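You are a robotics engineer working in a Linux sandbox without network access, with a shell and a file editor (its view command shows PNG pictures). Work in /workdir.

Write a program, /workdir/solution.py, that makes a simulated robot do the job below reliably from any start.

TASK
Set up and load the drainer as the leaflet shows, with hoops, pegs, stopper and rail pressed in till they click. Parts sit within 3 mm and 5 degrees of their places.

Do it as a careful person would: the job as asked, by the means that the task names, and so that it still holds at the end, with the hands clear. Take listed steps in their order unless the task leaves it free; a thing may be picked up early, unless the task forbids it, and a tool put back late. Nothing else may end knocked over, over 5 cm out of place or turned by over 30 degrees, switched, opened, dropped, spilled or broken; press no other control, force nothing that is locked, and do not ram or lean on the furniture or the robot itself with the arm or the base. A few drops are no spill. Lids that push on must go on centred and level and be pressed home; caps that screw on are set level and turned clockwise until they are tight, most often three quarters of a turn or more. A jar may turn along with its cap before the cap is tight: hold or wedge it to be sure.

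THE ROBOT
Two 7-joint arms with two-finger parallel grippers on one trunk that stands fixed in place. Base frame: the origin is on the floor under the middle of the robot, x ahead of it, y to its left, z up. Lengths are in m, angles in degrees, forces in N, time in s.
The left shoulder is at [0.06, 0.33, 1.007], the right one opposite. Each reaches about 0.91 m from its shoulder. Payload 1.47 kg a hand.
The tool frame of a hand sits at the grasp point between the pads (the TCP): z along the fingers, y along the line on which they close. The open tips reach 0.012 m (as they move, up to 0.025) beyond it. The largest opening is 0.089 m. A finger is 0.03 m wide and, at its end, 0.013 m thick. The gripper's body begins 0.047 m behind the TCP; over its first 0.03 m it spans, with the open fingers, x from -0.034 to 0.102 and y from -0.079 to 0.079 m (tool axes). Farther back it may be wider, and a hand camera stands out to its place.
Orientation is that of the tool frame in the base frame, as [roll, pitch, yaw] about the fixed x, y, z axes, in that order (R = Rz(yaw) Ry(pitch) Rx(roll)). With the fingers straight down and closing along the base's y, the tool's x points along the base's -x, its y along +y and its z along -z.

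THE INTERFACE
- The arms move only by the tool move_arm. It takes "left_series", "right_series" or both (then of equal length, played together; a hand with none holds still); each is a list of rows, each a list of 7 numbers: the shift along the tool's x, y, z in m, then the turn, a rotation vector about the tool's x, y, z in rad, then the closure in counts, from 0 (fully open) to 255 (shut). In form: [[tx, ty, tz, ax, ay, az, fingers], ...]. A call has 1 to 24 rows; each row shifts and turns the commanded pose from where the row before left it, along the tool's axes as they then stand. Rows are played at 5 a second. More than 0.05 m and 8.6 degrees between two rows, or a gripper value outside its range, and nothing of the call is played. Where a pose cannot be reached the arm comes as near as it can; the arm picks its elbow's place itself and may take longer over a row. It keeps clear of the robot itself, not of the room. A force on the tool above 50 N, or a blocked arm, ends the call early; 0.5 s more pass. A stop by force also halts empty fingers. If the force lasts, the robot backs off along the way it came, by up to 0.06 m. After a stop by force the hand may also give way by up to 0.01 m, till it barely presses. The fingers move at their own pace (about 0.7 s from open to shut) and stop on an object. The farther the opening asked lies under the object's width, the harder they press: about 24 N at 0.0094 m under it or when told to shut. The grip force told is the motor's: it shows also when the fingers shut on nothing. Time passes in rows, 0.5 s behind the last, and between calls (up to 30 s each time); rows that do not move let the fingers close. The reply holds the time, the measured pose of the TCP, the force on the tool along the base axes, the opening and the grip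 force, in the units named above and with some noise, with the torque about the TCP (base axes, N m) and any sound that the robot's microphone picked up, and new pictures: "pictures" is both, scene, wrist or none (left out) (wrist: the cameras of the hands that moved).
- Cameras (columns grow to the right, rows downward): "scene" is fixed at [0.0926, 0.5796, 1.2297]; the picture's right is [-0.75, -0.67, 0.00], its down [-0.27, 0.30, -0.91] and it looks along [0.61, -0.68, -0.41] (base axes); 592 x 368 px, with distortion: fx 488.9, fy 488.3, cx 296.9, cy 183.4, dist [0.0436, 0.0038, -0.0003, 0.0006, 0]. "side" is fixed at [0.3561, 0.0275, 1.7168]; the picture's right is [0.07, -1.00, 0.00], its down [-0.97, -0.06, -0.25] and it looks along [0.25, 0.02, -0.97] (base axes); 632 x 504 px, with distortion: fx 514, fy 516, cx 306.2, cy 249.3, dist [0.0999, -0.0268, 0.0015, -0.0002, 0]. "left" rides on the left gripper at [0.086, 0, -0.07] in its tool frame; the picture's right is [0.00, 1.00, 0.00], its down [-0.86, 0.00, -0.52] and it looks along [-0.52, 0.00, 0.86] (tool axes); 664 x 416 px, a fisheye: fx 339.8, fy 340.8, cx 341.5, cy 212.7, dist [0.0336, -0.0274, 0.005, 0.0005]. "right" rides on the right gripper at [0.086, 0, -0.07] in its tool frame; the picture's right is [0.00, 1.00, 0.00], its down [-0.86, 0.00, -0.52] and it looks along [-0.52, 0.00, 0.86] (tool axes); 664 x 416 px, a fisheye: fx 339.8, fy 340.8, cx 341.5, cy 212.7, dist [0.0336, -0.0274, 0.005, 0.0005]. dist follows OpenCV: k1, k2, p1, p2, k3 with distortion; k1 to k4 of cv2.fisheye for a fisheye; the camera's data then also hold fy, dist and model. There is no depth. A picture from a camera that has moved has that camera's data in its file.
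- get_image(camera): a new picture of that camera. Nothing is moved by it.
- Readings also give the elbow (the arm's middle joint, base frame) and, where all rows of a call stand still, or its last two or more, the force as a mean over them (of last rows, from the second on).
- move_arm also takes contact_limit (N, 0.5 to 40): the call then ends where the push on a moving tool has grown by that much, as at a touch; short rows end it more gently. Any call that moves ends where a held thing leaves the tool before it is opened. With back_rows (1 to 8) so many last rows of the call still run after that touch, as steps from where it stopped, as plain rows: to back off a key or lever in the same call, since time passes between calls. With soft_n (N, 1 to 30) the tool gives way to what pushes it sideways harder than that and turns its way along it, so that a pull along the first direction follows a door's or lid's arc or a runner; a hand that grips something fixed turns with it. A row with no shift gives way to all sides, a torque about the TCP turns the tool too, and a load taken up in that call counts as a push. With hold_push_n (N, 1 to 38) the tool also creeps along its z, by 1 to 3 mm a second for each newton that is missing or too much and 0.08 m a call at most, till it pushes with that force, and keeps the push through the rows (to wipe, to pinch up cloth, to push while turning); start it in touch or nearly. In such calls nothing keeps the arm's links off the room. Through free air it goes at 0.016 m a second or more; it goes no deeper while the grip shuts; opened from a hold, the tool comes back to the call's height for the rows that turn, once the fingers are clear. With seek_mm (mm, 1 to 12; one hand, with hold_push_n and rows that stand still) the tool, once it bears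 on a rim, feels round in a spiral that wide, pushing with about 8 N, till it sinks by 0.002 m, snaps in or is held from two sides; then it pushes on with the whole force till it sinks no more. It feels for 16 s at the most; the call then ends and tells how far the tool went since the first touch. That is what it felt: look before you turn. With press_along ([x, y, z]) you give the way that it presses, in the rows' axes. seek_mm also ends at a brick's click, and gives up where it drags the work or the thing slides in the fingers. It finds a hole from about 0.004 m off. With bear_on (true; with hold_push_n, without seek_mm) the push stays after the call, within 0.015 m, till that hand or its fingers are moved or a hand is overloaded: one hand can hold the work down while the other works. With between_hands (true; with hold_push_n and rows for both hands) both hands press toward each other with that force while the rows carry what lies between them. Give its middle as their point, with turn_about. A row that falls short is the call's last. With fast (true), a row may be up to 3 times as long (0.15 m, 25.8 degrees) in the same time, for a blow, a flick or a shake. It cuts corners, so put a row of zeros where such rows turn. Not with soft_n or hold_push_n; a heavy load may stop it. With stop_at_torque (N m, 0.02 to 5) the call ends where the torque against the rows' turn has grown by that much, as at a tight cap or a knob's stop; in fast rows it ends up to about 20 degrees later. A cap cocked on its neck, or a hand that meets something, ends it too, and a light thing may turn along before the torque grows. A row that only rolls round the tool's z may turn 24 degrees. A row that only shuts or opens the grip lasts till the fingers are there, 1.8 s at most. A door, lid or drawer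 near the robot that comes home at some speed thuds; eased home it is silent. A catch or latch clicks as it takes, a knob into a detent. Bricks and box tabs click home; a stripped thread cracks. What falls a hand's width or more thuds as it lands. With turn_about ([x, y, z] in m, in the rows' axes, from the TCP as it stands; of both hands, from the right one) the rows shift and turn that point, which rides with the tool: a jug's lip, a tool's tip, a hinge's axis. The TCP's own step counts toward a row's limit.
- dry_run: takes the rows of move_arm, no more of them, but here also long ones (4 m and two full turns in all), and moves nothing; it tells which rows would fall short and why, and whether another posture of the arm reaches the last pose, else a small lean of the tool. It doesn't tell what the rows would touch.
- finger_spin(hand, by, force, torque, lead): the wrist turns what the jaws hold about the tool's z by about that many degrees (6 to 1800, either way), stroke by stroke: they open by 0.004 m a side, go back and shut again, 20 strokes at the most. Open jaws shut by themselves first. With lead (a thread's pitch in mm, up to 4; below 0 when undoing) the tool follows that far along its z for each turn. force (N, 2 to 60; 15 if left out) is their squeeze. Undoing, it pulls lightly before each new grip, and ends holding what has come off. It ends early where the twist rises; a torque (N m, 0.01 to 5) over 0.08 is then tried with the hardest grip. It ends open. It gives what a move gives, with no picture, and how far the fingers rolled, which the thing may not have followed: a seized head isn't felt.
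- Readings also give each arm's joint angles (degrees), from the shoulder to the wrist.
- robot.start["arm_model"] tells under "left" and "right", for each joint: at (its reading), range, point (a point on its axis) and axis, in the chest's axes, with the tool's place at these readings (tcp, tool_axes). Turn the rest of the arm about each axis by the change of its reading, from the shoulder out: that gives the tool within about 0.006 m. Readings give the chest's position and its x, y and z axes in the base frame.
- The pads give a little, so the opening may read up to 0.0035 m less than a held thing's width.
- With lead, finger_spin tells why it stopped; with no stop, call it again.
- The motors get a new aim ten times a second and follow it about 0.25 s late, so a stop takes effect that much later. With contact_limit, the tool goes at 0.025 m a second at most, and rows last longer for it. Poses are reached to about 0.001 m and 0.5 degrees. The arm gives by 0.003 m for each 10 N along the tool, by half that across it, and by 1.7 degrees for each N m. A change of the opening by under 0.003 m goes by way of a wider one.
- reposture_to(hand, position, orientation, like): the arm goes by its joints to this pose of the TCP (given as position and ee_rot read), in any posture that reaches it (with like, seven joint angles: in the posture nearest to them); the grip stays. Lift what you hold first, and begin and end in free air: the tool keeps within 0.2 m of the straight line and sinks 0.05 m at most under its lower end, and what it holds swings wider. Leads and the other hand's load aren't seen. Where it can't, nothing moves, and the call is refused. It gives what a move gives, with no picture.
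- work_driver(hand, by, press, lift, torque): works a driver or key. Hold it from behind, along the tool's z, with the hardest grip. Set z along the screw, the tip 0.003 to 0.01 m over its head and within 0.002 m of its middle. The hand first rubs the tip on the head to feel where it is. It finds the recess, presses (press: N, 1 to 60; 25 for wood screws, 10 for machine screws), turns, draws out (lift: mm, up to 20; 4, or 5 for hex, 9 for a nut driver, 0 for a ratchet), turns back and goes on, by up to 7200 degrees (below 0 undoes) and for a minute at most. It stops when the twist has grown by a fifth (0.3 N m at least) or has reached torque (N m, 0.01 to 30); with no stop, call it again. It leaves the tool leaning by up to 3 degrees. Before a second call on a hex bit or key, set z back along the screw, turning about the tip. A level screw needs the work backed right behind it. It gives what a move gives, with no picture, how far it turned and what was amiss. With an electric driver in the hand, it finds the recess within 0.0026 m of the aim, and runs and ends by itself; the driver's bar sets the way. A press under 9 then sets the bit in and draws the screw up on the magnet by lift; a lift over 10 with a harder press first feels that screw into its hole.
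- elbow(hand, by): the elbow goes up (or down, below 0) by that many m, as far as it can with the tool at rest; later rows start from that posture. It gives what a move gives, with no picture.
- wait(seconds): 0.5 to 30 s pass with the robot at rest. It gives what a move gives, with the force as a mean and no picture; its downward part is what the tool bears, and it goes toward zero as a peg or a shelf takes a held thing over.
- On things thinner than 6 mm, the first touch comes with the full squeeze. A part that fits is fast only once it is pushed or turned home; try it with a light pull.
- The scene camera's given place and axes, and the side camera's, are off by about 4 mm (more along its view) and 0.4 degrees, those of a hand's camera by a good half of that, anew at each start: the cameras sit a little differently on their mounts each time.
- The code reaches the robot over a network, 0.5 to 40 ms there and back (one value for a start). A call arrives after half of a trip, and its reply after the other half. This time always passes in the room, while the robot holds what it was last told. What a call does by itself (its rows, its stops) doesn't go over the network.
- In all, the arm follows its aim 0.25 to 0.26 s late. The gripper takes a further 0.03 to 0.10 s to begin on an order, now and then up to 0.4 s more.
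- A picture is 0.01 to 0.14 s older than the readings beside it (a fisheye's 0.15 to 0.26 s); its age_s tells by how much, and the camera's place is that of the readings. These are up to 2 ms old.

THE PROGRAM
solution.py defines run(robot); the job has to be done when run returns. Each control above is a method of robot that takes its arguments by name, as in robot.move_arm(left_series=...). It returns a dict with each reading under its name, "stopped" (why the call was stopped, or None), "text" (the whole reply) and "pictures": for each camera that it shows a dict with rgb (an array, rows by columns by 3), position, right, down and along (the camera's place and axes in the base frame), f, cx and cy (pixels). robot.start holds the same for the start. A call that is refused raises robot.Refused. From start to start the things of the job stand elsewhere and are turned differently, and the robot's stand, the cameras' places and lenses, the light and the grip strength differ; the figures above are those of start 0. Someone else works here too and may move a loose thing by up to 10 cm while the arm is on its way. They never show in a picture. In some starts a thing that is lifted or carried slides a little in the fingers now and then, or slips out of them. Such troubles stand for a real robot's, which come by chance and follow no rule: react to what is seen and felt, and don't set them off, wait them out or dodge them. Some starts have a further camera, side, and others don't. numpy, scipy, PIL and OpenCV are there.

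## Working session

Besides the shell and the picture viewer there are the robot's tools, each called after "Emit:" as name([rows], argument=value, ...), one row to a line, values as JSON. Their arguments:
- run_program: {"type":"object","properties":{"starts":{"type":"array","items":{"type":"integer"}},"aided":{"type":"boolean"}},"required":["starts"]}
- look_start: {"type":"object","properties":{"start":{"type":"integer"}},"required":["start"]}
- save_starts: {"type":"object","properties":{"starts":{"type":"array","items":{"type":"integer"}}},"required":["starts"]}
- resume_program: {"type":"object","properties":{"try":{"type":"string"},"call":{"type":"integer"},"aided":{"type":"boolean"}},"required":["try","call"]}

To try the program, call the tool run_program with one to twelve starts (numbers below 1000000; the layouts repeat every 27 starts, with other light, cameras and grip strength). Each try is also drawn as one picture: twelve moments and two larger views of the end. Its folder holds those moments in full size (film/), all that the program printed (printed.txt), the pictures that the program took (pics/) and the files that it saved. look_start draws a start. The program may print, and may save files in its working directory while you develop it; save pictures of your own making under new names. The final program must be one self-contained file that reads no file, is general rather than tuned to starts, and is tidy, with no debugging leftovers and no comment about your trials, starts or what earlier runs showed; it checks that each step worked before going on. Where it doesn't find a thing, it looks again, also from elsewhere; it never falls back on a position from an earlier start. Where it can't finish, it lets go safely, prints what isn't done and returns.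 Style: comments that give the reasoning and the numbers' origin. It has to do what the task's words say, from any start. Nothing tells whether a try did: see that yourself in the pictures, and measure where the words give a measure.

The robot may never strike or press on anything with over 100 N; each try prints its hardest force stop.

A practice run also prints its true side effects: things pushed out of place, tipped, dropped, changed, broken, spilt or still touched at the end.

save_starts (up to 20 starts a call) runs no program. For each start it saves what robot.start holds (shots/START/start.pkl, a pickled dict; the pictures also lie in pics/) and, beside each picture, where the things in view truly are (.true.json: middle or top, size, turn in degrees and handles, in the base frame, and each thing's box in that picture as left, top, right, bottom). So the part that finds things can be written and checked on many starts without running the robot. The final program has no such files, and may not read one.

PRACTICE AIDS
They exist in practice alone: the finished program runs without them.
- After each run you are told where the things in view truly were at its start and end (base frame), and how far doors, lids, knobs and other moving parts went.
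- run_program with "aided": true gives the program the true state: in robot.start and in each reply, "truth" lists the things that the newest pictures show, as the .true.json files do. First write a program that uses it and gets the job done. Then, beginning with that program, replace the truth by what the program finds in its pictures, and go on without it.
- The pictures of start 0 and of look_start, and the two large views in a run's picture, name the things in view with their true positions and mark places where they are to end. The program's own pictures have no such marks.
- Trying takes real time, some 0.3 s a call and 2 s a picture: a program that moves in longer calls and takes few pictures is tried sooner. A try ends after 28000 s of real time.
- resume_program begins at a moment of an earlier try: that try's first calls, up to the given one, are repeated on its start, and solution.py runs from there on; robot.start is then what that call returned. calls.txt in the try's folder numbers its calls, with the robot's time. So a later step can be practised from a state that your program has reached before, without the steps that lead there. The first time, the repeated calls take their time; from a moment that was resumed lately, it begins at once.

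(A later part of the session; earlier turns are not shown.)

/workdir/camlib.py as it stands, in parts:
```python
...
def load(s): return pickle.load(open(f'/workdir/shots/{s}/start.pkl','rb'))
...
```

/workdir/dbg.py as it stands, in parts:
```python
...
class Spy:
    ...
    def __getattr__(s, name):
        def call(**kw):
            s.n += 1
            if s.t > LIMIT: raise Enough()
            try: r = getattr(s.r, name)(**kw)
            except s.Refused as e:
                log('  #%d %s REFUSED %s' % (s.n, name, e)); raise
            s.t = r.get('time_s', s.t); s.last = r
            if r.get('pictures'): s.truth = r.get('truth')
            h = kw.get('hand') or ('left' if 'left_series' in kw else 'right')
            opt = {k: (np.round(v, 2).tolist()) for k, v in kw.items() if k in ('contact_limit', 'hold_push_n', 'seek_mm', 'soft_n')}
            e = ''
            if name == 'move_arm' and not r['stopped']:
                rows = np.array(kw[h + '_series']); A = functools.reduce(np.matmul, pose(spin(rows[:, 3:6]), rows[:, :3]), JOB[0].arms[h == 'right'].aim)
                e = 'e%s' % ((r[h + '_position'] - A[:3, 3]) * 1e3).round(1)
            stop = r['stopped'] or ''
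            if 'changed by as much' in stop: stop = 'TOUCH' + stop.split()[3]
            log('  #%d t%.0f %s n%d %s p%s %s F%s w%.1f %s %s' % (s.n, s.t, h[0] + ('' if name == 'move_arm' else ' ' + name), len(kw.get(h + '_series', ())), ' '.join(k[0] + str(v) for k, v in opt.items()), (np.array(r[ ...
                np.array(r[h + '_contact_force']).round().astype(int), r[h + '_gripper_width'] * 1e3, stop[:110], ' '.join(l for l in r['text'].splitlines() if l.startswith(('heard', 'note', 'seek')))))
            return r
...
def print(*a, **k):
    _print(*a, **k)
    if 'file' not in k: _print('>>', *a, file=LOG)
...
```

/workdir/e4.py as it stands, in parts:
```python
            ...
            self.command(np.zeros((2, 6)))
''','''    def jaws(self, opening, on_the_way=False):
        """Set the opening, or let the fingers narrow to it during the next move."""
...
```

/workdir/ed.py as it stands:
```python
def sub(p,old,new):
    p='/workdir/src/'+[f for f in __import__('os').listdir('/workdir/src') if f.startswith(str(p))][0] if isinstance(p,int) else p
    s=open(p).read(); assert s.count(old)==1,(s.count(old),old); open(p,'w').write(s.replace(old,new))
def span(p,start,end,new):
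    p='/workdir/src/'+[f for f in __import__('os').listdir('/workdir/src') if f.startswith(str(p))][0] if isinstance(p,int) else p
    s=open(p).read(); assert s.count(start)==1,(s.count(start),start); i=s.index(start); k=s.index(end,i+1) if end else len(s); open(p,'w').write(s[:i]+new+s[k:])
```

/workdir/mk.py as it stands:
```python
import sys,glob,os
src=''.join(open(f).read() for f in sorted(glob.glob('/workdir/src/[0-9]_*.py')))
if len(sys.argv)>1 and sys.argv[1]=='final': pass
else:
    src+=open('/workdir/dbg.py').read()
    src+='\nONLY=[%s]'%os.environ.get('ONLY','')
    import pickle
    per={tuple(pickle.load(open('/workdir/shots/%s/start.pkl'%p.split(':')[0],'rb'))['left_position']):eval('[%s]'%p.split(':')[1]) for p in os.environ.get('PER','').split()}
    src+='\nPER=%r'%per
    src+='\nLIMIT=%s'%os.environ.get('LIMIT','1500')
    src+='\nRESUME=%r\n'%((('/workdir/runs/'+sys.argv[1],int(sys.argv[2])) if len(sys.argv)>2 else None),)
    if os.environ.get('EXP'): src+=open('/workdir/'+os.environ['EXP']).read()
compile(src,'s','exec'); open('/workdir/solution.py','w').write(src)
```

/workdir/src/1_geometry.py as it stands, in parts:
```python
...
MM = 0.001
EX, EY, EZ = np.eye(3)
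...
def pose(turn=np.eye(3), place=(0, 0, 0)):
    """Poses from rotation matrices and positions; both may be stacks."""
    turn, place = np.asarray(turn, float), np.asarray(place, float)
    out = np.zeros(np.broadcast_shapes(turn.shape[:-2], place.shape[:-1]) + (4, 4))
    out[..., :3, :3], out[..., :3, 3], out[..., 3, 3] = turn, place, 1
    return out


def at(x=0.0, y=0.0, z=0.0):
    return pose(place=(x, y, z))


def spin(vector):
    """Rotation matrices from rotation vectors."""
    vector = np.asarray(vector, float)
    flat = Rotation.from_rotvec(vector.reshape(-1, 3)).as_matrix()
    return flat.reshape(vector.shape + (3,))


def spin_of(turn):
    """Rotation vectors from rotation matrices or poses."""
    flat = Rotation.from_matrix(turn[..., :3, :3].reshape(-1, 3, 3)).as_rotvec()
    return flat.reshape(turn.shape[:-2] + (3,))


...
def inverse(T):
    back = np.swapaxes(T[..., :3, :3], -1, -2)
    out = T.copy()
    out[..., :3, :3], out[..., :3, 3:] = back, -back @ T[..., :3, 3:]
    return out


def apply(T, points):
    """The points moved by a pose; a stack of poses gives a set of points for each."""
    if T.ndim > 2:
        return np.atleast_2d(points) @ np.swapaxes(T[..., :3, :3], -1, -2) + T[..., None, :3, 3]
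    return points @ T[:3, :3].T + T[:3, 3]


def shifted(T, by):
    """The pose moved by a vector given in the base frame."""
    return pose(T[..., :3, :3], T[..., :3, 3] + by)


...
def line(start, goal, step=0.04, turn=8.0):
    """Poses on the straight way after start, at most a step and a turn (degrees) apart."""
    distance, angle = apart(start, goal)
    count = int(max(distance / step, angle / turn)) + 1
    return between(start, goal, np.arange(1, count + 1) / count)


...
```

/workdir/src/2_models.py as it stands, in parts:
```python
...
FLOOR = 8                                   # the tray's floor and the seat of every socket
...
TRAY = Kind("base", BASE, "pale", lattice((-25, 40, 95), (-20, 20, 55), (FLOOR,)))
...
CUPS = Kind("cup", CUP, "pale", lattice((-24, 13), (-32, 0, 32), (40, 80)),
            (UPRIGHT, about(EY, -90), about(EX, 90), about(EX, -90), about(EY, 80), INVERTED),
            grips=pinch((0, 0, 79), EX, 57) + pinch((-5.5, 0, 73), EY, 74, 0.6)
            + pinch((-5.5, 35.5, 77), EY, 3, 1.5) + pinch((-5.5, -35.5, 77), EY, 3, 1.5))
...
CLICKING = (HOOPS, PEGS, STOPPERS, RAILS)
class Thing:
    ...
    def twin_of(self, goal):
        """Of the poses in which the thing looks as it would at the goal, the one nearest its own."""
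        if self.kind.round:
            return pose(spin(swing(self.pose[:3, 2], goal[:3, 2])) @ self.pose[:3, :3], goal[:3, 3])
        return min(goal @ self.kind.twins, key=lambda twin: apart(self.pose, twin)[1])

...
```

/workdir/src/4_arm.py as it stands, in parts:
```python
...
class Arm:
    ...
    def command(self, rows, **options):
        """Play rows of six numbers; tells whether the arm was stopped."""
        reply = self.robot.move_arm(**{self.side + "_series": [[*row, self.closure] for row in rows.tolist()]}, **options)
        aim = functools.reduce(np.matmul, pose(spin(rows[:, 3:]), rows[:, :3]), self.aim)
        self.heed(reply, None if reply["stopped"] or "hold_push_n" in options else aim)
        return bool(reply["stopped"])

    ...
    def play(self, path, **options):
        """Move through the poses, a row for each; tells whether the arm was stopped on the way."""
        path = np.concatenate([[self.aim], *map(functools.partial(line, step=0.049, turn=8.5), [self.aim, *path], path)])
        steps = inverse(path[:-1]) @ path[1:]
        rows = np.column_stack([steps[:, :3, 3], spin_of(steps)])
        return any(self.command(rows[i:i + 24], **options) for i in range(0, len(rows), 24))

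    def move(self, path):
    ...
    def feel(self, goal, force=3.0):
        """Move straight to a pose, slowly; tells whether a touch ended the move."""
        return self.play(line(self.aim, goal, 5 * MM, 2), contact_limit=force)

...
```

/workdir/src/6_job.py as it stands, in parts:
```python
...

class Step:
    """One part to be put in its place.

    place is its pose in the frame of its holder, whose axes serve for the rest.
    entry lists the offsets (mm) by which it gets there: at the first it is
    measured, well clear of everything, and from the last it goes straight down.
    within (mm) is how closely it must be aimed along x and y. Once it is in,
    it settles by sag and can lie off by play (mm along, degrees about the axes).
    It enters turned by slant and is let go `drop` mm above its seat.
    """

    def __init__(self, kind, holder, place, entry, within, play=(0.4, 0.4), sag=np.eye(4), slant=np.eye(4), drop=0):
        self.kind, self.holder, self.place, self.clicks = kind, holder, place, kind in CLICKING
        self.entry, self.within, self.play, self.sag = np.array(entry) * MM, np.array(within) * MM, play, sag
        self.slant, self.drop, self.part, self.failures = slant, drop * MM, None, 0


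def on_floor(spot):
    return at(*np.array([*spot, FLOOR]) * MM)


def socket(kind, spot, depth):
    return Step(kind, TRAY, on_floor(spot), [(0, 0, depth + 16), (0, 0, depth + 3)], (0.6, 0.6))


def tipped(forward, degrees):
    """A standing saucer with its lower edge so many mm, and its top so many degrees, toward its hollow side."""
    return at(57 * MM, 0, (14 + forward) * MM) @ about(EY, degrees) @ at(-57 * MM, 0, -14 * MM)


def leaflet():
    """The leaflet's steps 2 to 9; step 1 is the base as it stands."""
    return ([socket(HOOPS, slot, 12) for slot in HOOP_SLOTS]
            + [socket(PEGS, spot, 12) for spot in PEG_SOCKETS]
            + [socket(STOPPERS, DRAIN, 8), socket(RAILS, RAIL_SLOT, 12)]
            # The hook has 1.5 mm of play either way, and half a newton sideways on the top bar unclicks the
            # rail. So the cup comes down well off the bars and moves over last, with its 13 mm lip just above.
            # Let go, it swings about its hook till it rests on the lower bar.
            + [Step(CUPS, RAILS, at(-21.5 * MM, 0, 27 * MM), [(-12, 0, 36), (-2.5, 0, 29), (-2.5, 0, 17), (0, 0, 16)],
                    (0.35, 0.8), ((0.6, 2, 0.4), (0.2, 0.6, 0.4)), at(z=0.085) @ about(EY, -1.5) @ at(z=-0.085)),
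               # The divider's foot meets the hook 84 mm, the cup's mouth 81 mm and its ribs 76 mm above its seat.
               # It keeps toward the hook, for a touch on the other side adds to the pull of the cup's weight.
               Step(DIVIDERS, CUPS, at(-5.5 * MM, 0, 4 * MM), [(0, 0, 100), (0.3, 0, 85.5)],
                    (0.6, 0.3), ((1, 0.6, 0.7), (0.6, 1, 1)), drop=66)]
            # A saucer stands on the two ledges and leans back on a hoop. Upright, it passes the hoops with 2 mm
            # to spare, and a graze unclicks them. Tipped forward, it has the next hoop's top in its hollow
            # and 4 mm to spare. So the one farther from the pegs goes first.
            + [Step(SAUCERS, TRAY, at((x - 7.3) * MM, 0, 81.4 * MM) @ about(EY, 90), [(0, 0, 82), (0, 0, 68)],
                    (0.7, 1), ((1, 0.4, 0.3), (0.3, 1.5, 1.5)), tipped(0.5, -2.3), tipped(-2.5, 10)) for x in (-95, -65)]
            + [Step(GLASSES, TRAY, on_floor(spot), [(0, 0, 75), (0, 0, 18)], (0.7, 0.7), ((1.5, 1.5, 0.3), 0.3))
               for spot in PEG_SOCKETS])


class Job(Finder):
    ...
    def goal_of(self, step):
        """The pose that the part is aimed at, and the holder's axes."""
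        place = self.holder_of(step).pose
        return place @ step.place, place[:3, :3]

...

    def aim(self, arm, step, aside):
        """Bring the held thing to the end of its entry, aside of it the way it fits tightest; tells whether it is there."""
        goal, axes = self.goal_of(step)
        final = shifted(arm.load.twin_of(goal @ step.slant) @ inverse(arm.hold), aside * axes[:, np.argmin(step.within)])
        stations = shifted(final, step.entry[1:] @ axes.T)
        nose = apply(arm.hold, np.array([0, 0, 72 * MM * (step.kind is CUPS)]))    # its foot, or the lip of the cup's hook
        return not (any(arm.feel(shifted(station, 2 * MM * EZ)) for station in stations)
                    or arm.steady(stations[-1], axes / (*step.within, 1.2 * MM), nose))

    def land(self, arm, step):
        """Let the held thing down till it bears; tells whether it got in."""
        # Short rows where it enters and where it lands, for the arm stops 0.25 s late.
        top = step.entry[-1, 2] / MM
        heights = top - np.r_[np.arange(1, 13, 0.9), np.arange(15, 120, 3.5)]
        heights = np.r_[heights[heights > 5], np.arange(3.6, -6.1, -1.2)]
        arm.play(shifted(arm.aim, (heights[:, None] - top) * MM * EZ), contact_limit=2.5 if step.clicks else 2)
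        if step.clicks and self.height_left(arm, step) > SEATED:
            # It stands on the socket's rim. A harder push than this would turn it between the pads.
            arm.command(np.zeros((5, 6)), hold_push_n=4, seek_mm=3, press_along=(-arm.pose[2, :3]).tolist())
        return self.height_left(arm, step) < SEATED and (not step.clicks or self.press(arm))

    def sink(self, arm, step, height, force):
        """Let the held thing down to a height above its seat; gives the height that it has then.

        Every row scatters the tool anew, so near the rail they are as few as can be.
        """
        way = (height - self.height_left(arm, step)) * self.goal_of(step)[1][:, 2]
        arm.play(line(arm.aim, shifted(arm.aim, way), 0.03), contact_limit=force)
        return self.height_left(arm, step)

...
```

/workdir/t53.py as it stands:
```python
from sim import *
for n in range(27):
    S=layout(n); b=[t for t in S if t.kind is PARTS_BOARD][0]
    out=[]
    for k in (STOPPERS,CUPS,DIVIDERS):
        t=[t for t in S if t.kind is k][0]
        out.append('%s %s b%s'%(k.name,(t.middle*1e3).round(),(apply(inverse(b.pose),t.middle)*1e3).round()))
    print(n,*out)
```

```bash
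cd /workdir; grep '##' runs/043_start0/log.txt; python3 - <<'E'
import pickle,numpy as np
np.set_printoptions(precision=1,suppress=True,linewidth=200)
D=pickle.load(open('/workdir/runs/043_start0/scan.pkl','rb'))
for k,L in D.items():
    print(k); P0,q0=L[0]
    last=None
    for i,(P,q) in enumerate(L):
        p=(P[:3,3]-P0[:3,3])*1e3
        if k=='back' or last is None or np.abs(p-last).max()>0.15: print(i,p,q-q0)
        last=p
E
```

```text
## t04 [ 0.29 -0.3  -0.13] [ 0.    0.1  -0.01] asked [0.  4.8 0. ] [0. 0. 0.]
## t06 [ -0.23 -13.05  -0.81] [-0.07 -0.   -0.07] asked [ 0.  -7.2  0. ] [0. 0. 0.]
## t14 [-0.41 12.48 -0.5 ] [0. 0. 0.] asked [ 0.  16.8  0. ] [0. 0. 0.]
## r04 [-0.07  0.    0.07] [0.07 0.   0.07] asked [0. 0. 0.] [0.   0.   0.28]
## r06 [ 0.07 -0.   -0.07] [-0.07 -0.   -0.07] asked [0. 0. 0.] [0.   0.   0.41]
## r4 [-0.42 -0.    0.28] [-0.06 -0.08 -2.27] asked [0. 0. 0.] [ 0.    0.   -2.75]
## r6 [ 0.45 -0.38 -0.13] [-0.05 -0.07  3.27] asked [0. 0. 0.] [0.   0.   4.13]
down
0 [0. 0. 0.] [0. 0. 0. 0. 0. 0. 0.]
1 [ 0.   0.  -0.2] [0. 0. 0. 0. 0. 0. 0.]
3 [-0.3 -0.2 -1. ] [ 0.   0.1  0.   0.1 -0.1 -0.1  0.1]
8 [ 0.8  0.6 -2.5] [ 0.1  0.4  0.  -0.1 -0.2 -0.1  0.2]
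9 [ 0.7  0.6 -2.1] [ 0.1  0.3  0.  -0.1 -0.2 -0.1  0.2]
13 [-0.2  0.2 -2.2] [ 0.1  0.2  0.   0.1 -0.3 -0.2  0.3]
14 [-0.2  0.5 -2.4] [ 0.1  0.2  0.   0.1 -0.3 -0.2  0.3]
16 [ 0.   0.3 -3.6] [ 0.1  0.3 -0.1  0.2 -0.4 -0.3  0.4]
17 [ 0.1  0.4 -2.7] [ 0.1  0.2  0.   0.1 -0.3 -0.2  0.3]
19 [ 0.1  0.3 -2.8] [ 0.1  0.2  0.   0.1 -0.3 -0.2  0.3]
20 [ 0.1  0.4 -3.6] [ 0.1  0.3 -0.1  0.2 -0.4 -0.3  0.4]
24 [-0.1  0.3 -4.8] [ 0.1  0.3 -0.1  0.3 -0.5 -0.4  0.6]
27 [-0.1  0.3 -3.6] [ 0.1  0.3  0.   0.2 -0.4 -0.3  0.4]
30 [-0.8 -0.4 -3.8] [ 0.1  0.1 -0.1  0.5 -0.5 -0.4  0.5]
32 [ 0.   0.6 -3.9] [ 0.1  0.3  0.   0.2 -0.4 -0.3  0.4]
33 [ 0.   0.5 -3.7] [ 0.1  0.3  0.   0.2 -0.4 -0.3  0.4]
35 [-0.1  0.3 -2.5] [ 0.1  0.2  0.   0.1 -0.3 -0.2  0.3]
36 [-0.1  0.3 -2.7] [ 0.1  0.2  0.   0.1 -0.3 -0.2  0.3]
37 [-0.9 -0.5 -2.5] [ 0.   0.   0.   0.4 -0.4 -0.3  0.4]
41 [-0.1  0.6 -1.4] [ 0.   0.2  0.1  0.  -0.2 -0.1  0.2]
42 [-0.2  0.5 -1.6] [ 0.   0.2  0.1  0.  -0.2 -0.1  0.2]
44 [-0.2  0.1 -1. ] [ 0.   0.1  0.1  0.  -0.1  0.   0. ]
45 [-0.2  0.2 -0.6] [ 0.   0.1  0.1 -0.1 -0.1  0.   0. ]
46 [-0.8 -0.4 -1.8] [ 0.   0.   0.   0.3 -0.3 -0.2  0.3]
47 [-0.9 -0.2 -0.4] [ 0.  -0.1  0.1  0.2 -0.1 -0.1  0.1]
48 [-0.2  0.3 -0.6] [ 0.   0.1  0.1 -0.1 -0.1  0.1  0. ]
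49 [-0.2  0.3 -0.8] [ 0.   0.1  0.1 -0.1 -0.1  0.   0. ]
53 [-0.2  0.2 -1.5] [ 0.   0.1  0.1  0.  -0.2 -0.1  0.2]
55 [ 0.3 -0.4 -1.5] [-0.1  0.2  0.1  0.  -0.1 -0.1  0. ]
57 [-0.6 -0.4 -1.7] [-0.1  0.   0.1  0.2 -0.2 -0.2  0.1]
58 [-0.3 -0.5 -1.6] [-0.1  0.1  0.1  0.2 -0.2 -0.2  0.1]
61 [ 0.5  0.1 -3. ] [ 0.   0.3  0.1  0.  -0.3 -0.2  0.2]
62 [-0.3 -0.8 -2.8] [-0.1  0.1  0.   0.3 -0.3 -0.3  0.3]
63 [-0.4 -0.7 -2.6] [-0.1  0.1  0.1  0.3 -0.3 -0.3  0.3]
65 [-1.2  0.2 -3.5] [ 0.1  0.1  0.   0.4 -0.5 -0.3  0.6]
66 [ 0.4  0.2 -3.9] [ 0.   0.3  0.   0.1 -0.4 -0.3  0.4]
67 [ 0.3  0.2 -3.6] [ 0.   0.3  0.   0.1 -0.4 -0.3  0.4]
71 [-0.3 -0.6 -3.2] [ 0.   0.1  0.   0.4 -0.5 -0.4  0.4]
y
0 [0. 0. 0.] [0. 0. 0. 0. 0. 0. 0.]
1 [ 0.6  0.7 -0.4] [ 0.   0.2  0.  -0.3  0.   0.1  0. ]
4 [-0.2  1.5 -0.5] [ 0.1  0.2  0.1 -0.2 -0.1  0.2  0.1]
5 [ 0.6  2.2 -1.5] [ 0.1  0.4  0.  -0.4 -0.2  0.2  0.2]
6 [ 0.6  2.2 -1.2] [ 0.1  0.4  0.  -0.4 -0.2  0.2  0.2]
7 [ 0.5  2.3 -0.1] [ 0.1  0.3  0.1 -0.5  0.   0.3  0.1]
8 [-0.2  2.8 -1.2] [ 0.2  0.4  0.1 -0.4 -0.2  0.3  0.3]
14 [-0.1  4.5 -1.1] [ 0.3  0.5  0.1 -0.7 -0.2  0.4  0.4]
15 [-0.1  4.3 -1.1] [ 0.3  0.5  0.1 -0.6 -0.2  0.4  0.4]
21 [ 0.  6. -1.] [ 0.4  0.7  0.1 -0.9 -0.3  0.6  0.5]
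27 [ 1.   5.1 -1. ] [ 0.3  0.7  0.1 -0.9 -0.2  0.5  0.3]
28 [ 0.   4.6 -1. ] [ 0.3  0.5  0.1 -0.6 -0.3  0.4  0.4]
33 [ 0.6  3.8 -0.8] [ 0.2  0.6  0.1 -0.7 -0.2  0.3  0.3]
36 [ 1.5  3.  -0.9] [ 0.1  0.6  0.1 -0.7 -0.1  0.3  0.1]
38 [0.6 3.9 0. ] [ 0.2  0.5  0.2 -0.8 -0.1  0.4  0.2]
39 [-0.1  3.1 -0.9] [ 0.2  0.4  0.1 -0.4 -0.2  0.3  0.3]
40 [ 0.5  2.4 -0.8] [ 0.1  0.4  0.1 -0.5 -0.1  0.2  0.2]
41 [ 0.5  2.5 -1. ] [ 0.1  0.4  0.1 -0.5 -0.1  0.2  0.2]
44 [ 0.6  0.7 -0.9] [ 0.   0.2  0.1 -0.2 -0.1  0.1  0.1]
45 [ 0.6  0.9 -0.9] [ 0.   0.2  0.1 -0.2 -0.1  0.1  0.1]
48 [-0.2  0.3 -0.9] [-0.1  0.   0.1  0.  -0.2  0.   0.2]
52 [ 0.6  1.2 -1.1] [ 0.   0.3  0.1 -0.3 -0.1  0.1  0.1]
53 [ 0.6  1.  -0.9] [ 0.   0.2  0.1 -0.2 -0.1  0.1  0.1]
55 [-0.2  1.8 -1.7] [ 0.1  0.2  0.1 -0.1 -0.3  0.   0.4]
56 [-0.3  1.7 -1. ] [ 0.   0.2  0.1 -0.2 -0.2  0.1  0.2]
60 [ 0.5  2.3 -1.1] [ 0.1  0.4  0.1 -0.5 -0.2  0.2  0.2]
61 [ 0.   3.3 -1.2] [ 0.2  0.4  0.1 -0.4 -0.3  0.3  0.4]
66 [ 0.1  4.7 -1.1] [ 0.3  0.5  0.2 -0.7 -0.3  0.4  0.4]
67 [ 0.   4.5 -1.1] [ 0.3  0.5  0.2 -0.6 -0.3  0.4  0.4]
69 [ 0.9  5.1 -1.2] [ 0.3  0.7  0.2 -0.9 -0.2  0.5  0.4]
back
0 [0. 0. 0.] [0. 0. 0. 0. 0. 0. 0.]
1 [ 0.1  0.8 -0.5] [-0.1  0.1  0.1 -0.1 -0.1  0.1  0.1]
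2 [ 0.8  0.5 -1.6] [-0.2  0.2  0.1 -0.1 -0.2  0.   0.2]
3 [ 1.4  0.8 -0.2] [-0.2  0.3  0.2 -0.4 -0.2  0.1  0. ]
4 [0.8 0.3 1.1] [-0.4  0.1  0.4 -0.3 -0.1  0.2 -0.1]
5 [1.2 0.  0.1] [-0.4  0.2  0.4 -0.2 -0.2  0.1  0. ]
6 [0.6 0.1 0.7] [-0.5  0.1  0.6 -0.2 -0.2  0.3  0. ]
7 [-0.1 -0.2  0.8] [-0.6 -0.1  0.6  0.1 -0.3  0.1  0.2]
8 [-0.2 -0.4  0.1] [-0.7 -0.1  0.7  0.1 -0.4  0.1  0.2]
9 [ 0.8  0.1 -0.5] [-0.7  0.2  0.8 -0.2 -0.4  0.2  0.2]
10 [-0.6 -0.3 -0.9] [-0.8 -0.1  0.8  0.2 -0.6  0.   0.4]
11 [0.1 0.1 1.8] [-0.8  0.   1.  -0.2 -0.4  0.4  0.1]
12 [-0.7  0.   1.3] [-0.9 -0.2  1.1  0.1 -0.5  0.3  0.2]
13 [-0.5  0.1 -0.8] [-1.   0.   1.1  0.1 -0.7  0.2  0.4]
14 [1.1 0.6 0.8] [-1.1  0.2  1.3 -0.4 -0.5  0.4  0.1]
15 [ 1.2  0.6 -0.2] [-1.2  0.3  1.3 -0.4 -0.6  0.3  0.2]
16 [0.9 0.9 0.4] [-1.2  0.2  1.4 -0.4 -0.6  0.5  0.2]
17 [0.6 0.7 1.4] [-1.3  0.2  1.6 -0.5 -0.6  0.6  0.2]
```

```bash
cd /workdir; python3 - <<'E'
import pickle,numpy as np
from scipy.spatial.transform import Rotation as R
np.set_printoptions(precision=2,suppress=True,linewidth=200)
D=pickle.load(open('/workdir/runs/043_start0/scan.pkl','rb'))
for k,L in D.items():
    P0=L[0][0]
    A=np.array([np.degrees(R.from_matrix(P[:3,:3]@P0[:3,:3].T).as_rotvec()) for P,q in L])
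    print(k,A.mean(0),A.std(0),np.abs(A).max(0))
E
sed -n 1,110p src/1_geometry.py
```

```text
down [-0.  0. -0.] [0.   0.02 0.  ] [0.  0.1 0. ]
y [-0.  0. -0.] [0.   0.01 0.  ] [0.  0.1 0. ]
back [-0.    0.01 -0.  ] [0.   0.02 0.  ] [0.  0.1 0. ]
"""Set up and load the dish drainer as its leaflet shows.

The program carries a solid model of every part. The hand cameras find the
parts by matching the models' edges, a planner picks a hand and a grip that
are in reach and free of collisions at both ends of each transfer, and every
part is measured again in the hand, over its place, before it is set down.

Lengths are in metres unless they are written with MM or stand in a model,
and poses are 4 x 4 matrices in the robot's base frame.
"""
import collections
import functools
import itertools
import re

import cv2
import numpy as np
from scipy.spatial.transform import Rotation

MM = 0.001
EX, EY, EZ = np.eye(3)


# ---------------------------------------------------------------- poses

def unit(v):
    v = np.asarray(v, float)
    return v / np.maximum(np.linalg.norm(v, axis=-1, keepdims=True), 1e-12)


def pose(turn=np.eye(3), place=(0, 0, 0)):
    """Poses from rotation matrices and positions; both may be stacks."""
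    turn, place = np.asarray(turn, float), np.asarray(place, float)
    out = np.zeros(np.broadcast_shapes(turn.shape[:-2], place.shape[:-1]) + (4, 4))
    out[..., :3, :3], out[..., :3, 3], out[..., 3, 3] = turn, place, 1
    return out


def at(x=0.0, y=0.0, z=0.0):
    return pose(place=(x, y, z))


def spin(vector):
    """Rotation matrices from rotation vectors."""
    vector = np.asarray(vector, float)
    flat = Rotation.from_rotvec(vector.reshape(-1, 3)).as_matrix()
    return flat.reshape(vector.shape + (3,))


def spin_of(turn):
    """Rotation vectors from rotation matrices or poses."""
    flat = Rotation.from_matrix(turn[..., :3, :3].reshape(-1, 3, 3)).as_rotvec()
    return flat.reshape(turn.shape[:-2] + (3,))


def about(axis, degrees):
    return pose(spin(np.radians(degrees) * np.asarray(axis, float)))


def inverse(T):
    back = np.swapaxes(T[..., :3, :3], -1, -2)
    out = T.copy()
    out[..., :3, :3], out[..., :3, 3:] = back, -back @ T[..., :3, 3:]
    return out


def apply(T, points):
    """The points moved by a pose; a stack of poses gives a set of points for each."""
    if T.ndim > 2:
        return np.atleast_2d(points) @ np.swapaxes(T[..., :3, :3], -1, -2) + T[..., None, :3, 3]
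    return points @ T[:3, :3].T + T[:3, 3]


def shifted(T, by):
    """The pose moved by a vector given in the base frame."""
    return pose(T[..., :3, :3], T[..., :3, 3] + by)


def angle_between(a, b):
    return np.degrees(np.arccos(np.clip(np.sum(unit(a) * unit(b), -1), -1, 1)))


def swing(a, b):
    """The smallest rotation, as a vector, that takes direction a to b."""
    return unit(np.cross(a, b)) * np.radians(angle_between(a, b))[..., None]


def apart(a, b):
    """The distance between two poses, and the angle between them in degrees."""
    return (np.linalg.norm(a[..., :3, 3] - b[..., :3, 3], axis=-1),
            np.degrees(np.linalg.norm(spin_of(inverse(a) @ b), axis=-1)))


def between(start, goal, shares):
    """The poses at the given shares of the straight way from start to goal."""
    shares = np.asarray(shares)[..., None]
    return pose(spin(shares * spin_of(goal @ inverse(start))) @ start[:3, :3],
                start[:3, 3] + shares * (goal - start)[:3, 3])


def line(start, goal, step=0.04, turn=8.0):
    """Poses on the straight way after start, at most a step and a turn (degrees) apart."""
    distance, angle = apart(start, goal)
    count = int(max(distance / step, angle / turn)) + 1
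    return between(start, goal, np.arange(1, count + 1) / count)


# ---------------------------------------------------------------- shapes
# A solid is convex and is given by two rings of corners, in mm, that run
# anticlockwise seen from above: the lower ring and the upper one.
```

```bash
cd /workdir; cp -r src src_bak_ctx6; cat ed.py; python3 - <<'E'
from ed import *
sub(4,'''        path = np.concatenate([[self.aim], *map(functools.partial(line, step=0.049, turn=8.5), [self.aim, *path], path)])
        steps = inverse(path[:-1]) @ path[1:]
        rows = np.column_stack([steps[:, :3, 3], spin_of(steps)])
        return any(self.command(rows[i:i + 24], **options) for i in range(0, len(rows), 24))
''','''        aim, rows = self.aim, []
        for goal in np.concatenate([line(a, b, 0.049, 8.5) for a, b in zip([aim, *path], path)]):
            # The robot keeps four decimals of a row. What is lost goes into the next, or it would add up.
            step = inverse(aim) @ goal
            rows.append(np.r_[step[:3, 3], spin_of(step)].round(4))
            aim = aim @ pose(spin(rows[-1][3:]), rows[-1][:3])
        return any(self.command(np.array(rows[i:i + 24]), **options) for i in range(0, len(rows), 24))
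''')
sub(4,'''    def jaws(self, opening, on_the_way=False):''','''    def home_in(self, stations, point):
        """Feel through the poses, and so learn how far a point of the tool lags; tells whether it touched something.

        On the move the scatter evens out, so for a stroke that follows only the mean of the misses is made up for.
        """
        self.aim = pose(self.pose[:3, :3], self.aim[:3, 3])
        for count, station in enumerate(stations, 1):
            if self.feel(station):
                return True
            self.aim = shifted(self.aim, apply(self.pose - self.aim, point) / count)
        return False

    def jaws(self, opening, on_the_way=False):''')
span(6,'''    def aim(self, arm, step, aside):''','''    def land(self, arm, step):''','''    def aim(self, arm, step, aside):
        """Bring the held thing to the end of its entry, aside of it the way it fits tightest; tells whether it is there."""
        goal, axes = self.goal_of(step)
        final = shifted(arm.load.twin_of(goal @ step.slant) @ inverse(arm.hold), aside * axes @ step.tight)
        stations = shifted(final, step.entry[1:] @ axes.T)
        nose = apply(arm.hold, np.array([0, 0, 72 * MM * (step.kind is CUPS)]))    # its foot, or the lip of the cup's hook
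        return not arm.home_in(stations, nose)

''')
span(6,'''class Step:''','''def tipped(''','''class Step:
    """One part to be put in its place.

    place is its pose in the frame of its holder, whose axes serve for the rest.
    entry lists the offsets (mm) by which it gets there: at the first it is
    measured, well clear of everything, and from the last it goes straight down.
    tight is the axis along which it has the least room. Once it is in, it
    settles by sag and can lie off by play (mm along, degrees about the axes).
    It enters turned by slant and is let go `drop` mm above its seat.
    """

    def __init__(self, kind, holder, place, entry, play=(0.4, 0.4), tight=EX, sag=np.eye(4), slant=np.eye(4), drop=0):
        self.kind, self.holder, self.place, self.clicks = kind, holder, place, kind in CLICKING
        self.entry, self.play, self.tight, self.sag = np.array(entry) * MM, play, tight, sag
        self.slant, self.drop, self.part, self.failures = slant, drop * MM, None, 0


def descent(top, bottom, x=0.0):
    """Offsets on the way straight down, enough of them for the arm to learn its lag by."""
    return [(x, 0, z) for z in np.linspace(top, bottom, 6)]


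def on_floor(spot):
    return at(*np.array([*spot, FLOOR]) * MM)


def socket(kind, spot, depth):
    return Step(kind, TRAY, on_floor(spot), descent(depth + 16, depth + 3))


''')
sub(6,'''[(-12, 0, 36), (-2.5, 0, 29), (-2.5, 0, 17), (0, 0, 16)],
                    (0.35, 0.8), ((0.6, 2, 0.4), (0.2, 0.6, 0.4)), at(z=0.085)''','''[(-12, 0, 36), *descent(29, 18, -2.5), (0, 0, 16)],
                    ((0.6, 2, 0.4), (0.2, 0.6, 0.4)), sag=at(z=0.085)''')
sub(6,'''[(0, 0, 100), (0.3, 0, 85.5)],
                    (0.6, 0.3), ((1, 0.6, 0.7), (0.6, 1, 1)), drop=66)]''','''[(0, 0, 100), *descent(98, 86, 0.3)],
                    ((1, 0.6, 0.7), (0.6, 1, 1)), EY, drop=66)]''')
sub(6,'''[(0, 0, 82), (0, 0, 68)],
                    (0.7, 1), ((1, 0.4, 0.3), (0.3, 1.5, 1.5)), tipped(0.5, -2.3), tipped(-2.5, 10)) for x in (-95, -65)]''','''descent(82, 68),
                    ((1, 0.4, 0.3), (0.3, 1.5, 1.5)), sag=tipped(0.5, -2.3), slant=tipped(-2.5, 10)) for x in (-95, -65)]''')
sub(6,'''[(0, 0, 75), (0, 0, 18)], (0.7, 0.7), ((1.5, 1.5, 0.3), 0.3))''','''[(0, 0, 75), *descent(65, 18)], ((1.5, 1.5, 0.3), 0.3))''')
sub(6,'''        """Let the held thing down to a height above its seat; gives the height that it has then.

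        Every row scatters the tool anew, so near the rail they are as few as can be.
        """''','''        """Let the held thing down to a height above its seat; gives the height that it has then."""''')
E
grep -n "within" src/*.py | head -20; python3 t53.py 2>/dev/null | head -40
```

```text
def sub(p,old,new):
    p='/workdir/src/'+[f for f in __import__('os').listdir('/workdir/src') if f.startswith(str(p))][0] if isinstance(p,int) else p
    s=open(p).read(); assert s.count(old)==1,(s.count(old),old); open(p,'w').write(s.replace(old,new))
def span(p,start,end,new):
    p='/workdir/src/'+[f for f in __import__('os').listdir('/workdir/src') if f.startswith(str(p))][0] if isinstance(p,int) else p
    s=open(p).read(); assert s.count(start)==1,(s.count(start),start); i=s.index(start); k=s.index(end,i+1) if end else len(s); open(p,'w').write(s[:i]+new+s[k:])
src/1_geometry.py:151:    within = (points > low) & (points < high)
src/1_geometry.py:152:    return within[..., 0] & within[..., 1] & within[..., 2]
src/4_arm.py:92:        within = np.linalg.norm(flat[:, :3, 3] - 0.25 * flat[:, :3, 2] - self.pivots[0], axis=1) < 0.74
src/4_arm.py:93:        chosen = np.flatnonzero(within & (flat[:, 2, 2] < 0.1))
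src/5_moves.py:122:        """Send the other arm away if this one would come within 3 cm of it."""
src/6_job.py:415:        """Refit a part that has been put in; tells whether it sits within the task's 3 mm and 5 degrees."""
src/6_job.py:661:        """Carry a thing to one of the places; tells whether a grip for that was within reach."""
src/6_job.py:677:        raise Trouble(f"no grip on the {thing.kind.name} was within reach")
0 stopper [ 607. -322.  764.] b[317. -49.  12.] cup [ 711. -283.  796.] b[278.  55.  44.] divider [ 593. -141.  756.] b[136. -63.   4.]
1 stopper [ 615. -371.  764.] b[266. -41.  12.] cup [ 745. -389.  796.] b[284.  89.  44.] divider [ 566. -303.  756.] b[198. -90.   4.]
2 stopper [635. 203. 764.] b[-158.  -21.   12.] cup [ 686. -226.  796.] b[271.  30.  44.] divider [ 597. -166.  756.] b[211. -59.   4.]
3 stopper [ 604. -193.  764.] b[238. -52.  12.] cup [ 750. -234.  796.] b[279.  94.  44.] divider [ 646. -191.  756.] b[236. -10.   4.]
4 stopper [ 536. -297.  764.] b[ 242. -120.   12.] cup [ 680. -320.  796.] b[265.  24.  44.] divider [ 794. -345.  756.] b[290. 138.   4.]
5 stopper [ 773. -294.  764.] b[239. 117.  12.] cup [ 623. -302.  796.] b[247. -33.  44.] divider [ 544. -328.  756.] b[ 273. -112.    4.]
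6 stopper [ 717. -296.  764.] b[291.  61.  12.] cup [ 811. -285.  793.] b[280. 155.  41.] divider [ 566. -320.  756.] b[315. -90.   4.]
7 stopper [ 631. -196.  764.] b[191. -25.  12.] cup [ 711. -276.  796.] b[271.  55.  44.] divider [ 575. -174.  756.] b[169. -81.   4.]
8 stopper [ 586. -291.  764.] b[236. -70.  12.] cup [ 729. -294.  796.] b[239.  73.  44.] divider [ 751. -346.  756.] b[291.  95.   4.]
9 stopper [531. -70. 764.] b[  65. -125.   12.] cup [ 662. -301.  796.] b[296.   6.  44.] divider [ 580. -168.  756.] b[163. -76.   4.]
10 stopper [ 574. -191.  764.] b[286. -82.  12.] cup [ 653. -163.  796.] b[258.  -3.  44.] divider [583. -73. 756.] b[168. -73.   4.]
11 stopper [ 813. -271.  752.] b[266. 157.   0.] cup [ 689. -294.  796.] b[289.  33.  44.] divider [ 652. -343.  758.] b[338.  -4.   6.]
12 stopper [527. -63. 764.] b[  58. -129.   12.] cup [ 635. -267.  796.] b[262. -21.  44.] divider [ 553. -192.  756.] b[ 187. -103.    4.]
13 stopper [ 551. -318.  764.] b[ 213. -105.   12.] cup [ 690. -387.  796.] b[282.  34.  44.] divider [ 524. -412.  754.] b[ 307. -132.    2.]
14 stopper [ 775. -208.  764.] b[303. 119.  12.] cup [ 618. -184.  796.] b[279. -38.  44.] divider [592. -15. 756.] b[110. -64.   4.]
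15 stopper [ 631. -145.  764.] b[190. -25.  12.] cup [ 760. -234.  796.] b[279. 104.  44.] divider [ 601. -261.  756.] b[306. -55.   4.]
16 stopper [ 591. -144.  764.] b[139. -65.  12.] cup [ 681. -268.  796.] b[263.  25.  44.] divider [ 595. -210.  756.] b[205. -61.   4.]
17 stopper [528.   9. 764.] b[  36. -128.   12.] cup [ 645. -203.  796.] b[248. -11.  44.] divider [ 539. -145.  756.] b[ 190. -117.    4.]
18 stopper [603.   7. 764.] b[ 38. -53.  12.] cup [ 671. -200.  796.] b[245.  15.  44.] divider [577. -98. 756.] b[143. -79.   4.]
19 stopper [ 533. -223.  764.] b[ 218. -123.   12.] cup [ 688. -271.  796.] b[266.  32.  44.] divider [ 557. -303.  756.] b[298. -99.   4.]
20 stopper [ 621. -310.  764.] b[305. -35.  12.] cup [ 776. -293.  796.] b[288. 120.  44.] divider [ 585. -201.  756.] b[196. -71.   4.]
21 stopper [525. -93. 764.] b[  88. -131.   12.] cup [ 615. -298.  796.] b[293. -41.  44.] divider [ 614. -195.  756.] b[190. -42.   4.]
22 stopper [ 621. -251.  764.] b[246. -35.  12.] cup [ 685. -281.  796.] b[276.  29.  44.] divider [ 542. -179.  756.] b[ 174. -114.    4.]
23 stopper [ 808. -341.  752.] b[236. 152.   0.] cup [ 692. -380.  796.] b[275.  36.  44.] divider [ 558. -418.  756.] b[313. -98.   4.]
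24 stopper [ 613. -202.  764.] b[197. -43.  12.] cup [ 710. -289.  796.] b[284.  54.  44.] divider [ 621. -288.  756.] b[283. -35.   4.]
25 stopper [ 640. -279.  764.] b[274. -16.  12.] cup [ 746. -270.  796.] b[265.  90.  44.] divider [ 570. -193.  756.] b[188. -86.   4.]
26 stopper [ 526. -209.  764.] b[ 204. -130.   12.] cup [ 667. -292.  796.] b[287.  11.  44.] divider [ 548. -273.  756.] b[ 268. -108.    4.]
```

```bash
cd /workdir; python3 - <<'E'
from ed import *
sub(4,'''        self.aim = pose(self.pose[:3, :3], self.aim[:3, 3])
        for count''','''        for count''')
sub('/workdir/dbg.py','''e = 'e%s' % ((r[h + '_position'] - A[:3, 3]) * 1e3).round(1)''','''e = 'e%s a%s' % (((r[h + '_position'] - A[:3, 3]) * 1e3).round(1), np.degrees(spin_of(Rotation.from_euler('xyz', r[h + '_ee_rot'], degrees=True).as_matrix() @ A[:3, :3].T)).round(1))''')
E
sed -n 1,60p sim.py; ONLY=6,7,8 LIMIT=650 python3 mk.py
```

```text
"""Kinematic stand-in for the robot: checks that plans exist and how long they take."""
from dev import *
import json
np.set_printoptions(precision=2,suppress=True,linewidth=200)
def layout(s):
    T=[]
    for f in glob.glob(f'/workdir/shots/{s}/pics/*.true.json'):
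        d=json.load(open(f)); T+=d if isinstance(d,list) else d['things']
    S=true_things(T)
    if not any(t.kind is PARTS_BOARD for t in S):
        y=[t for t in S if t.kind is RAILS][0].c[1]+0.185; b=Thing(PARTS_BOARD,at(0.656,y,0.752)@about(EZ,-90)); S.append(b)
    b=[t for t in S if t.kind is PARTS_BOARD][0]; b.pose=at(*b.pose[:2,3],0.752)@about(EZ,-90)
    return S
class Fake:
    class Refused(Exception): pass
    def __init__(s,n):
        s.start=pickle.load(open(f'/workdir/shots/{n}/start.pkl','rb')); s.k={h:Arm(s,h,lambda r:0) for h in('left','right')}; s.t=0; s.rep=0; s.job=None; s.worst=1
        for a in s.k.values(): a.pose=a.forward(a.joints)[0]
    def reply(s,stop=None,text=''):
        r=dict(stopped=stop,text=text,pictures=s.start['pictures'])
        for h,a in s.k.items():
            r[h+'_position']=a.pose[:3,3]; r[h+'_ee_rot']=Rotation.from_matrix(a.pose[:3,:3]).as_euler('xyz',degrees=True); r[h+'_joint angles']=np.degrees(a.joints); r[h+'_gripper_width']=a.width
        return r
    def move_arm(s,pictures=None,contact_limit=None,**kw):
        text=''; stop=None
        for h,a in s.k.items():
            rows=kw.get(h+'_series')
            if rows is None: continue
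            assert len(rows)<=24
            for r in rows:
                assert np.linalg.norm(r[:3])<=0.05 and np.degrees(np.linalg.norm(r[3:6]))<=8.6,r
                if contact_limit==13: text='heard: snap'; break
                if contact_limit in(2.5,2) and s.left(h)<0.0005: stop='touch'; break
                a.pose=a.pose@pose(spin(r[3:6]),r[:3]); a.joints,ok=a.solve(a.pose,a.joints,5); s.t+=0.2
                if not ok or (a.joints<a.limits[:,0]).any() or (a.joints>a.limits[:,1]).any(): print('   !! short',h,np.degrees(a.joints).round(),a.pose[:3,3],a.pose[:3,2],[f.name for f in __import__('traceback').extract_stack()][3:-2])
                s.z=getattr(s,'z',0)+r[2]
                A=s.job.arms[h=='right']
                if A.load: A.load.pose=a.pose@A.hold
                s.worst=min(s.worst,a.distance_to(s.k['left' if h=='right' else 'right'],a.joints))
            a.width=s.w if r[6]==255 else 0.0888-0.000349*r[6]
        s.t+=0.5
        return s.reply(stop,text)
    def left(s,h): A=s.job.arms[h=="right"]; return s.job.height_left(A,s.job.cur) if "lay_down" not in [f.name for f in __import__("traceback").extract_stack()] else apply(A.load.pose,A.load.shape.corners)[:,2].min()-0.752
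    def reposture_to(s,hand,position,orientation,like):
        a=s.k[hand]; a.pose=pose(Rotation.from_euler('xyz',orientation,degrees=True).as_matrix(),position); a.joints,ok=a.solve(a.pose,np.radians(like),20); s.t+=5; s.rep+=1
        if not ok or np.isinf(a.strain(a.joints)): print('   !! reposture',np.degrees(a.joints),ok)
        return s.reply()
class SJ(Job):
    def calibrate(s,a,b):
        s.things=layout(s.n); s.board=s.all_of(PARTS_BOARD)[0]; s.room=[Thing(SURROUNDINGS,s.board.pose)]; return True
    def candidates(s,*a): return []
    def confirm(s,*a): return True
    def audit(s,*a): pass
    def aim(s,arm,step,aside): s.cur=step; s.told(arm); return Job.aim(s,arm,step,aside)
    def fetch(s,thing,grip):
        s.robot.w=grip.width; Job.fetch(s,thing,grip); a=grip.arm
        s.note='%s %s cost %.1f w%.0f+%.0f tool z%s x%s q%s'%(thing.kind.name,a.side,grip.cost,grip.width*1e3,grip.spare*1e3,a.pose[:3,2],a.pose[:3,0],np.degrees(a.joints).round().astype(int))
    def find_in_hand(s,*a): return True
    def told(s,arm):
        lookers=s.arms; o=s.other(arm); ray=(o.pose@o.mount)[:3,3]-arm.load.middle
```

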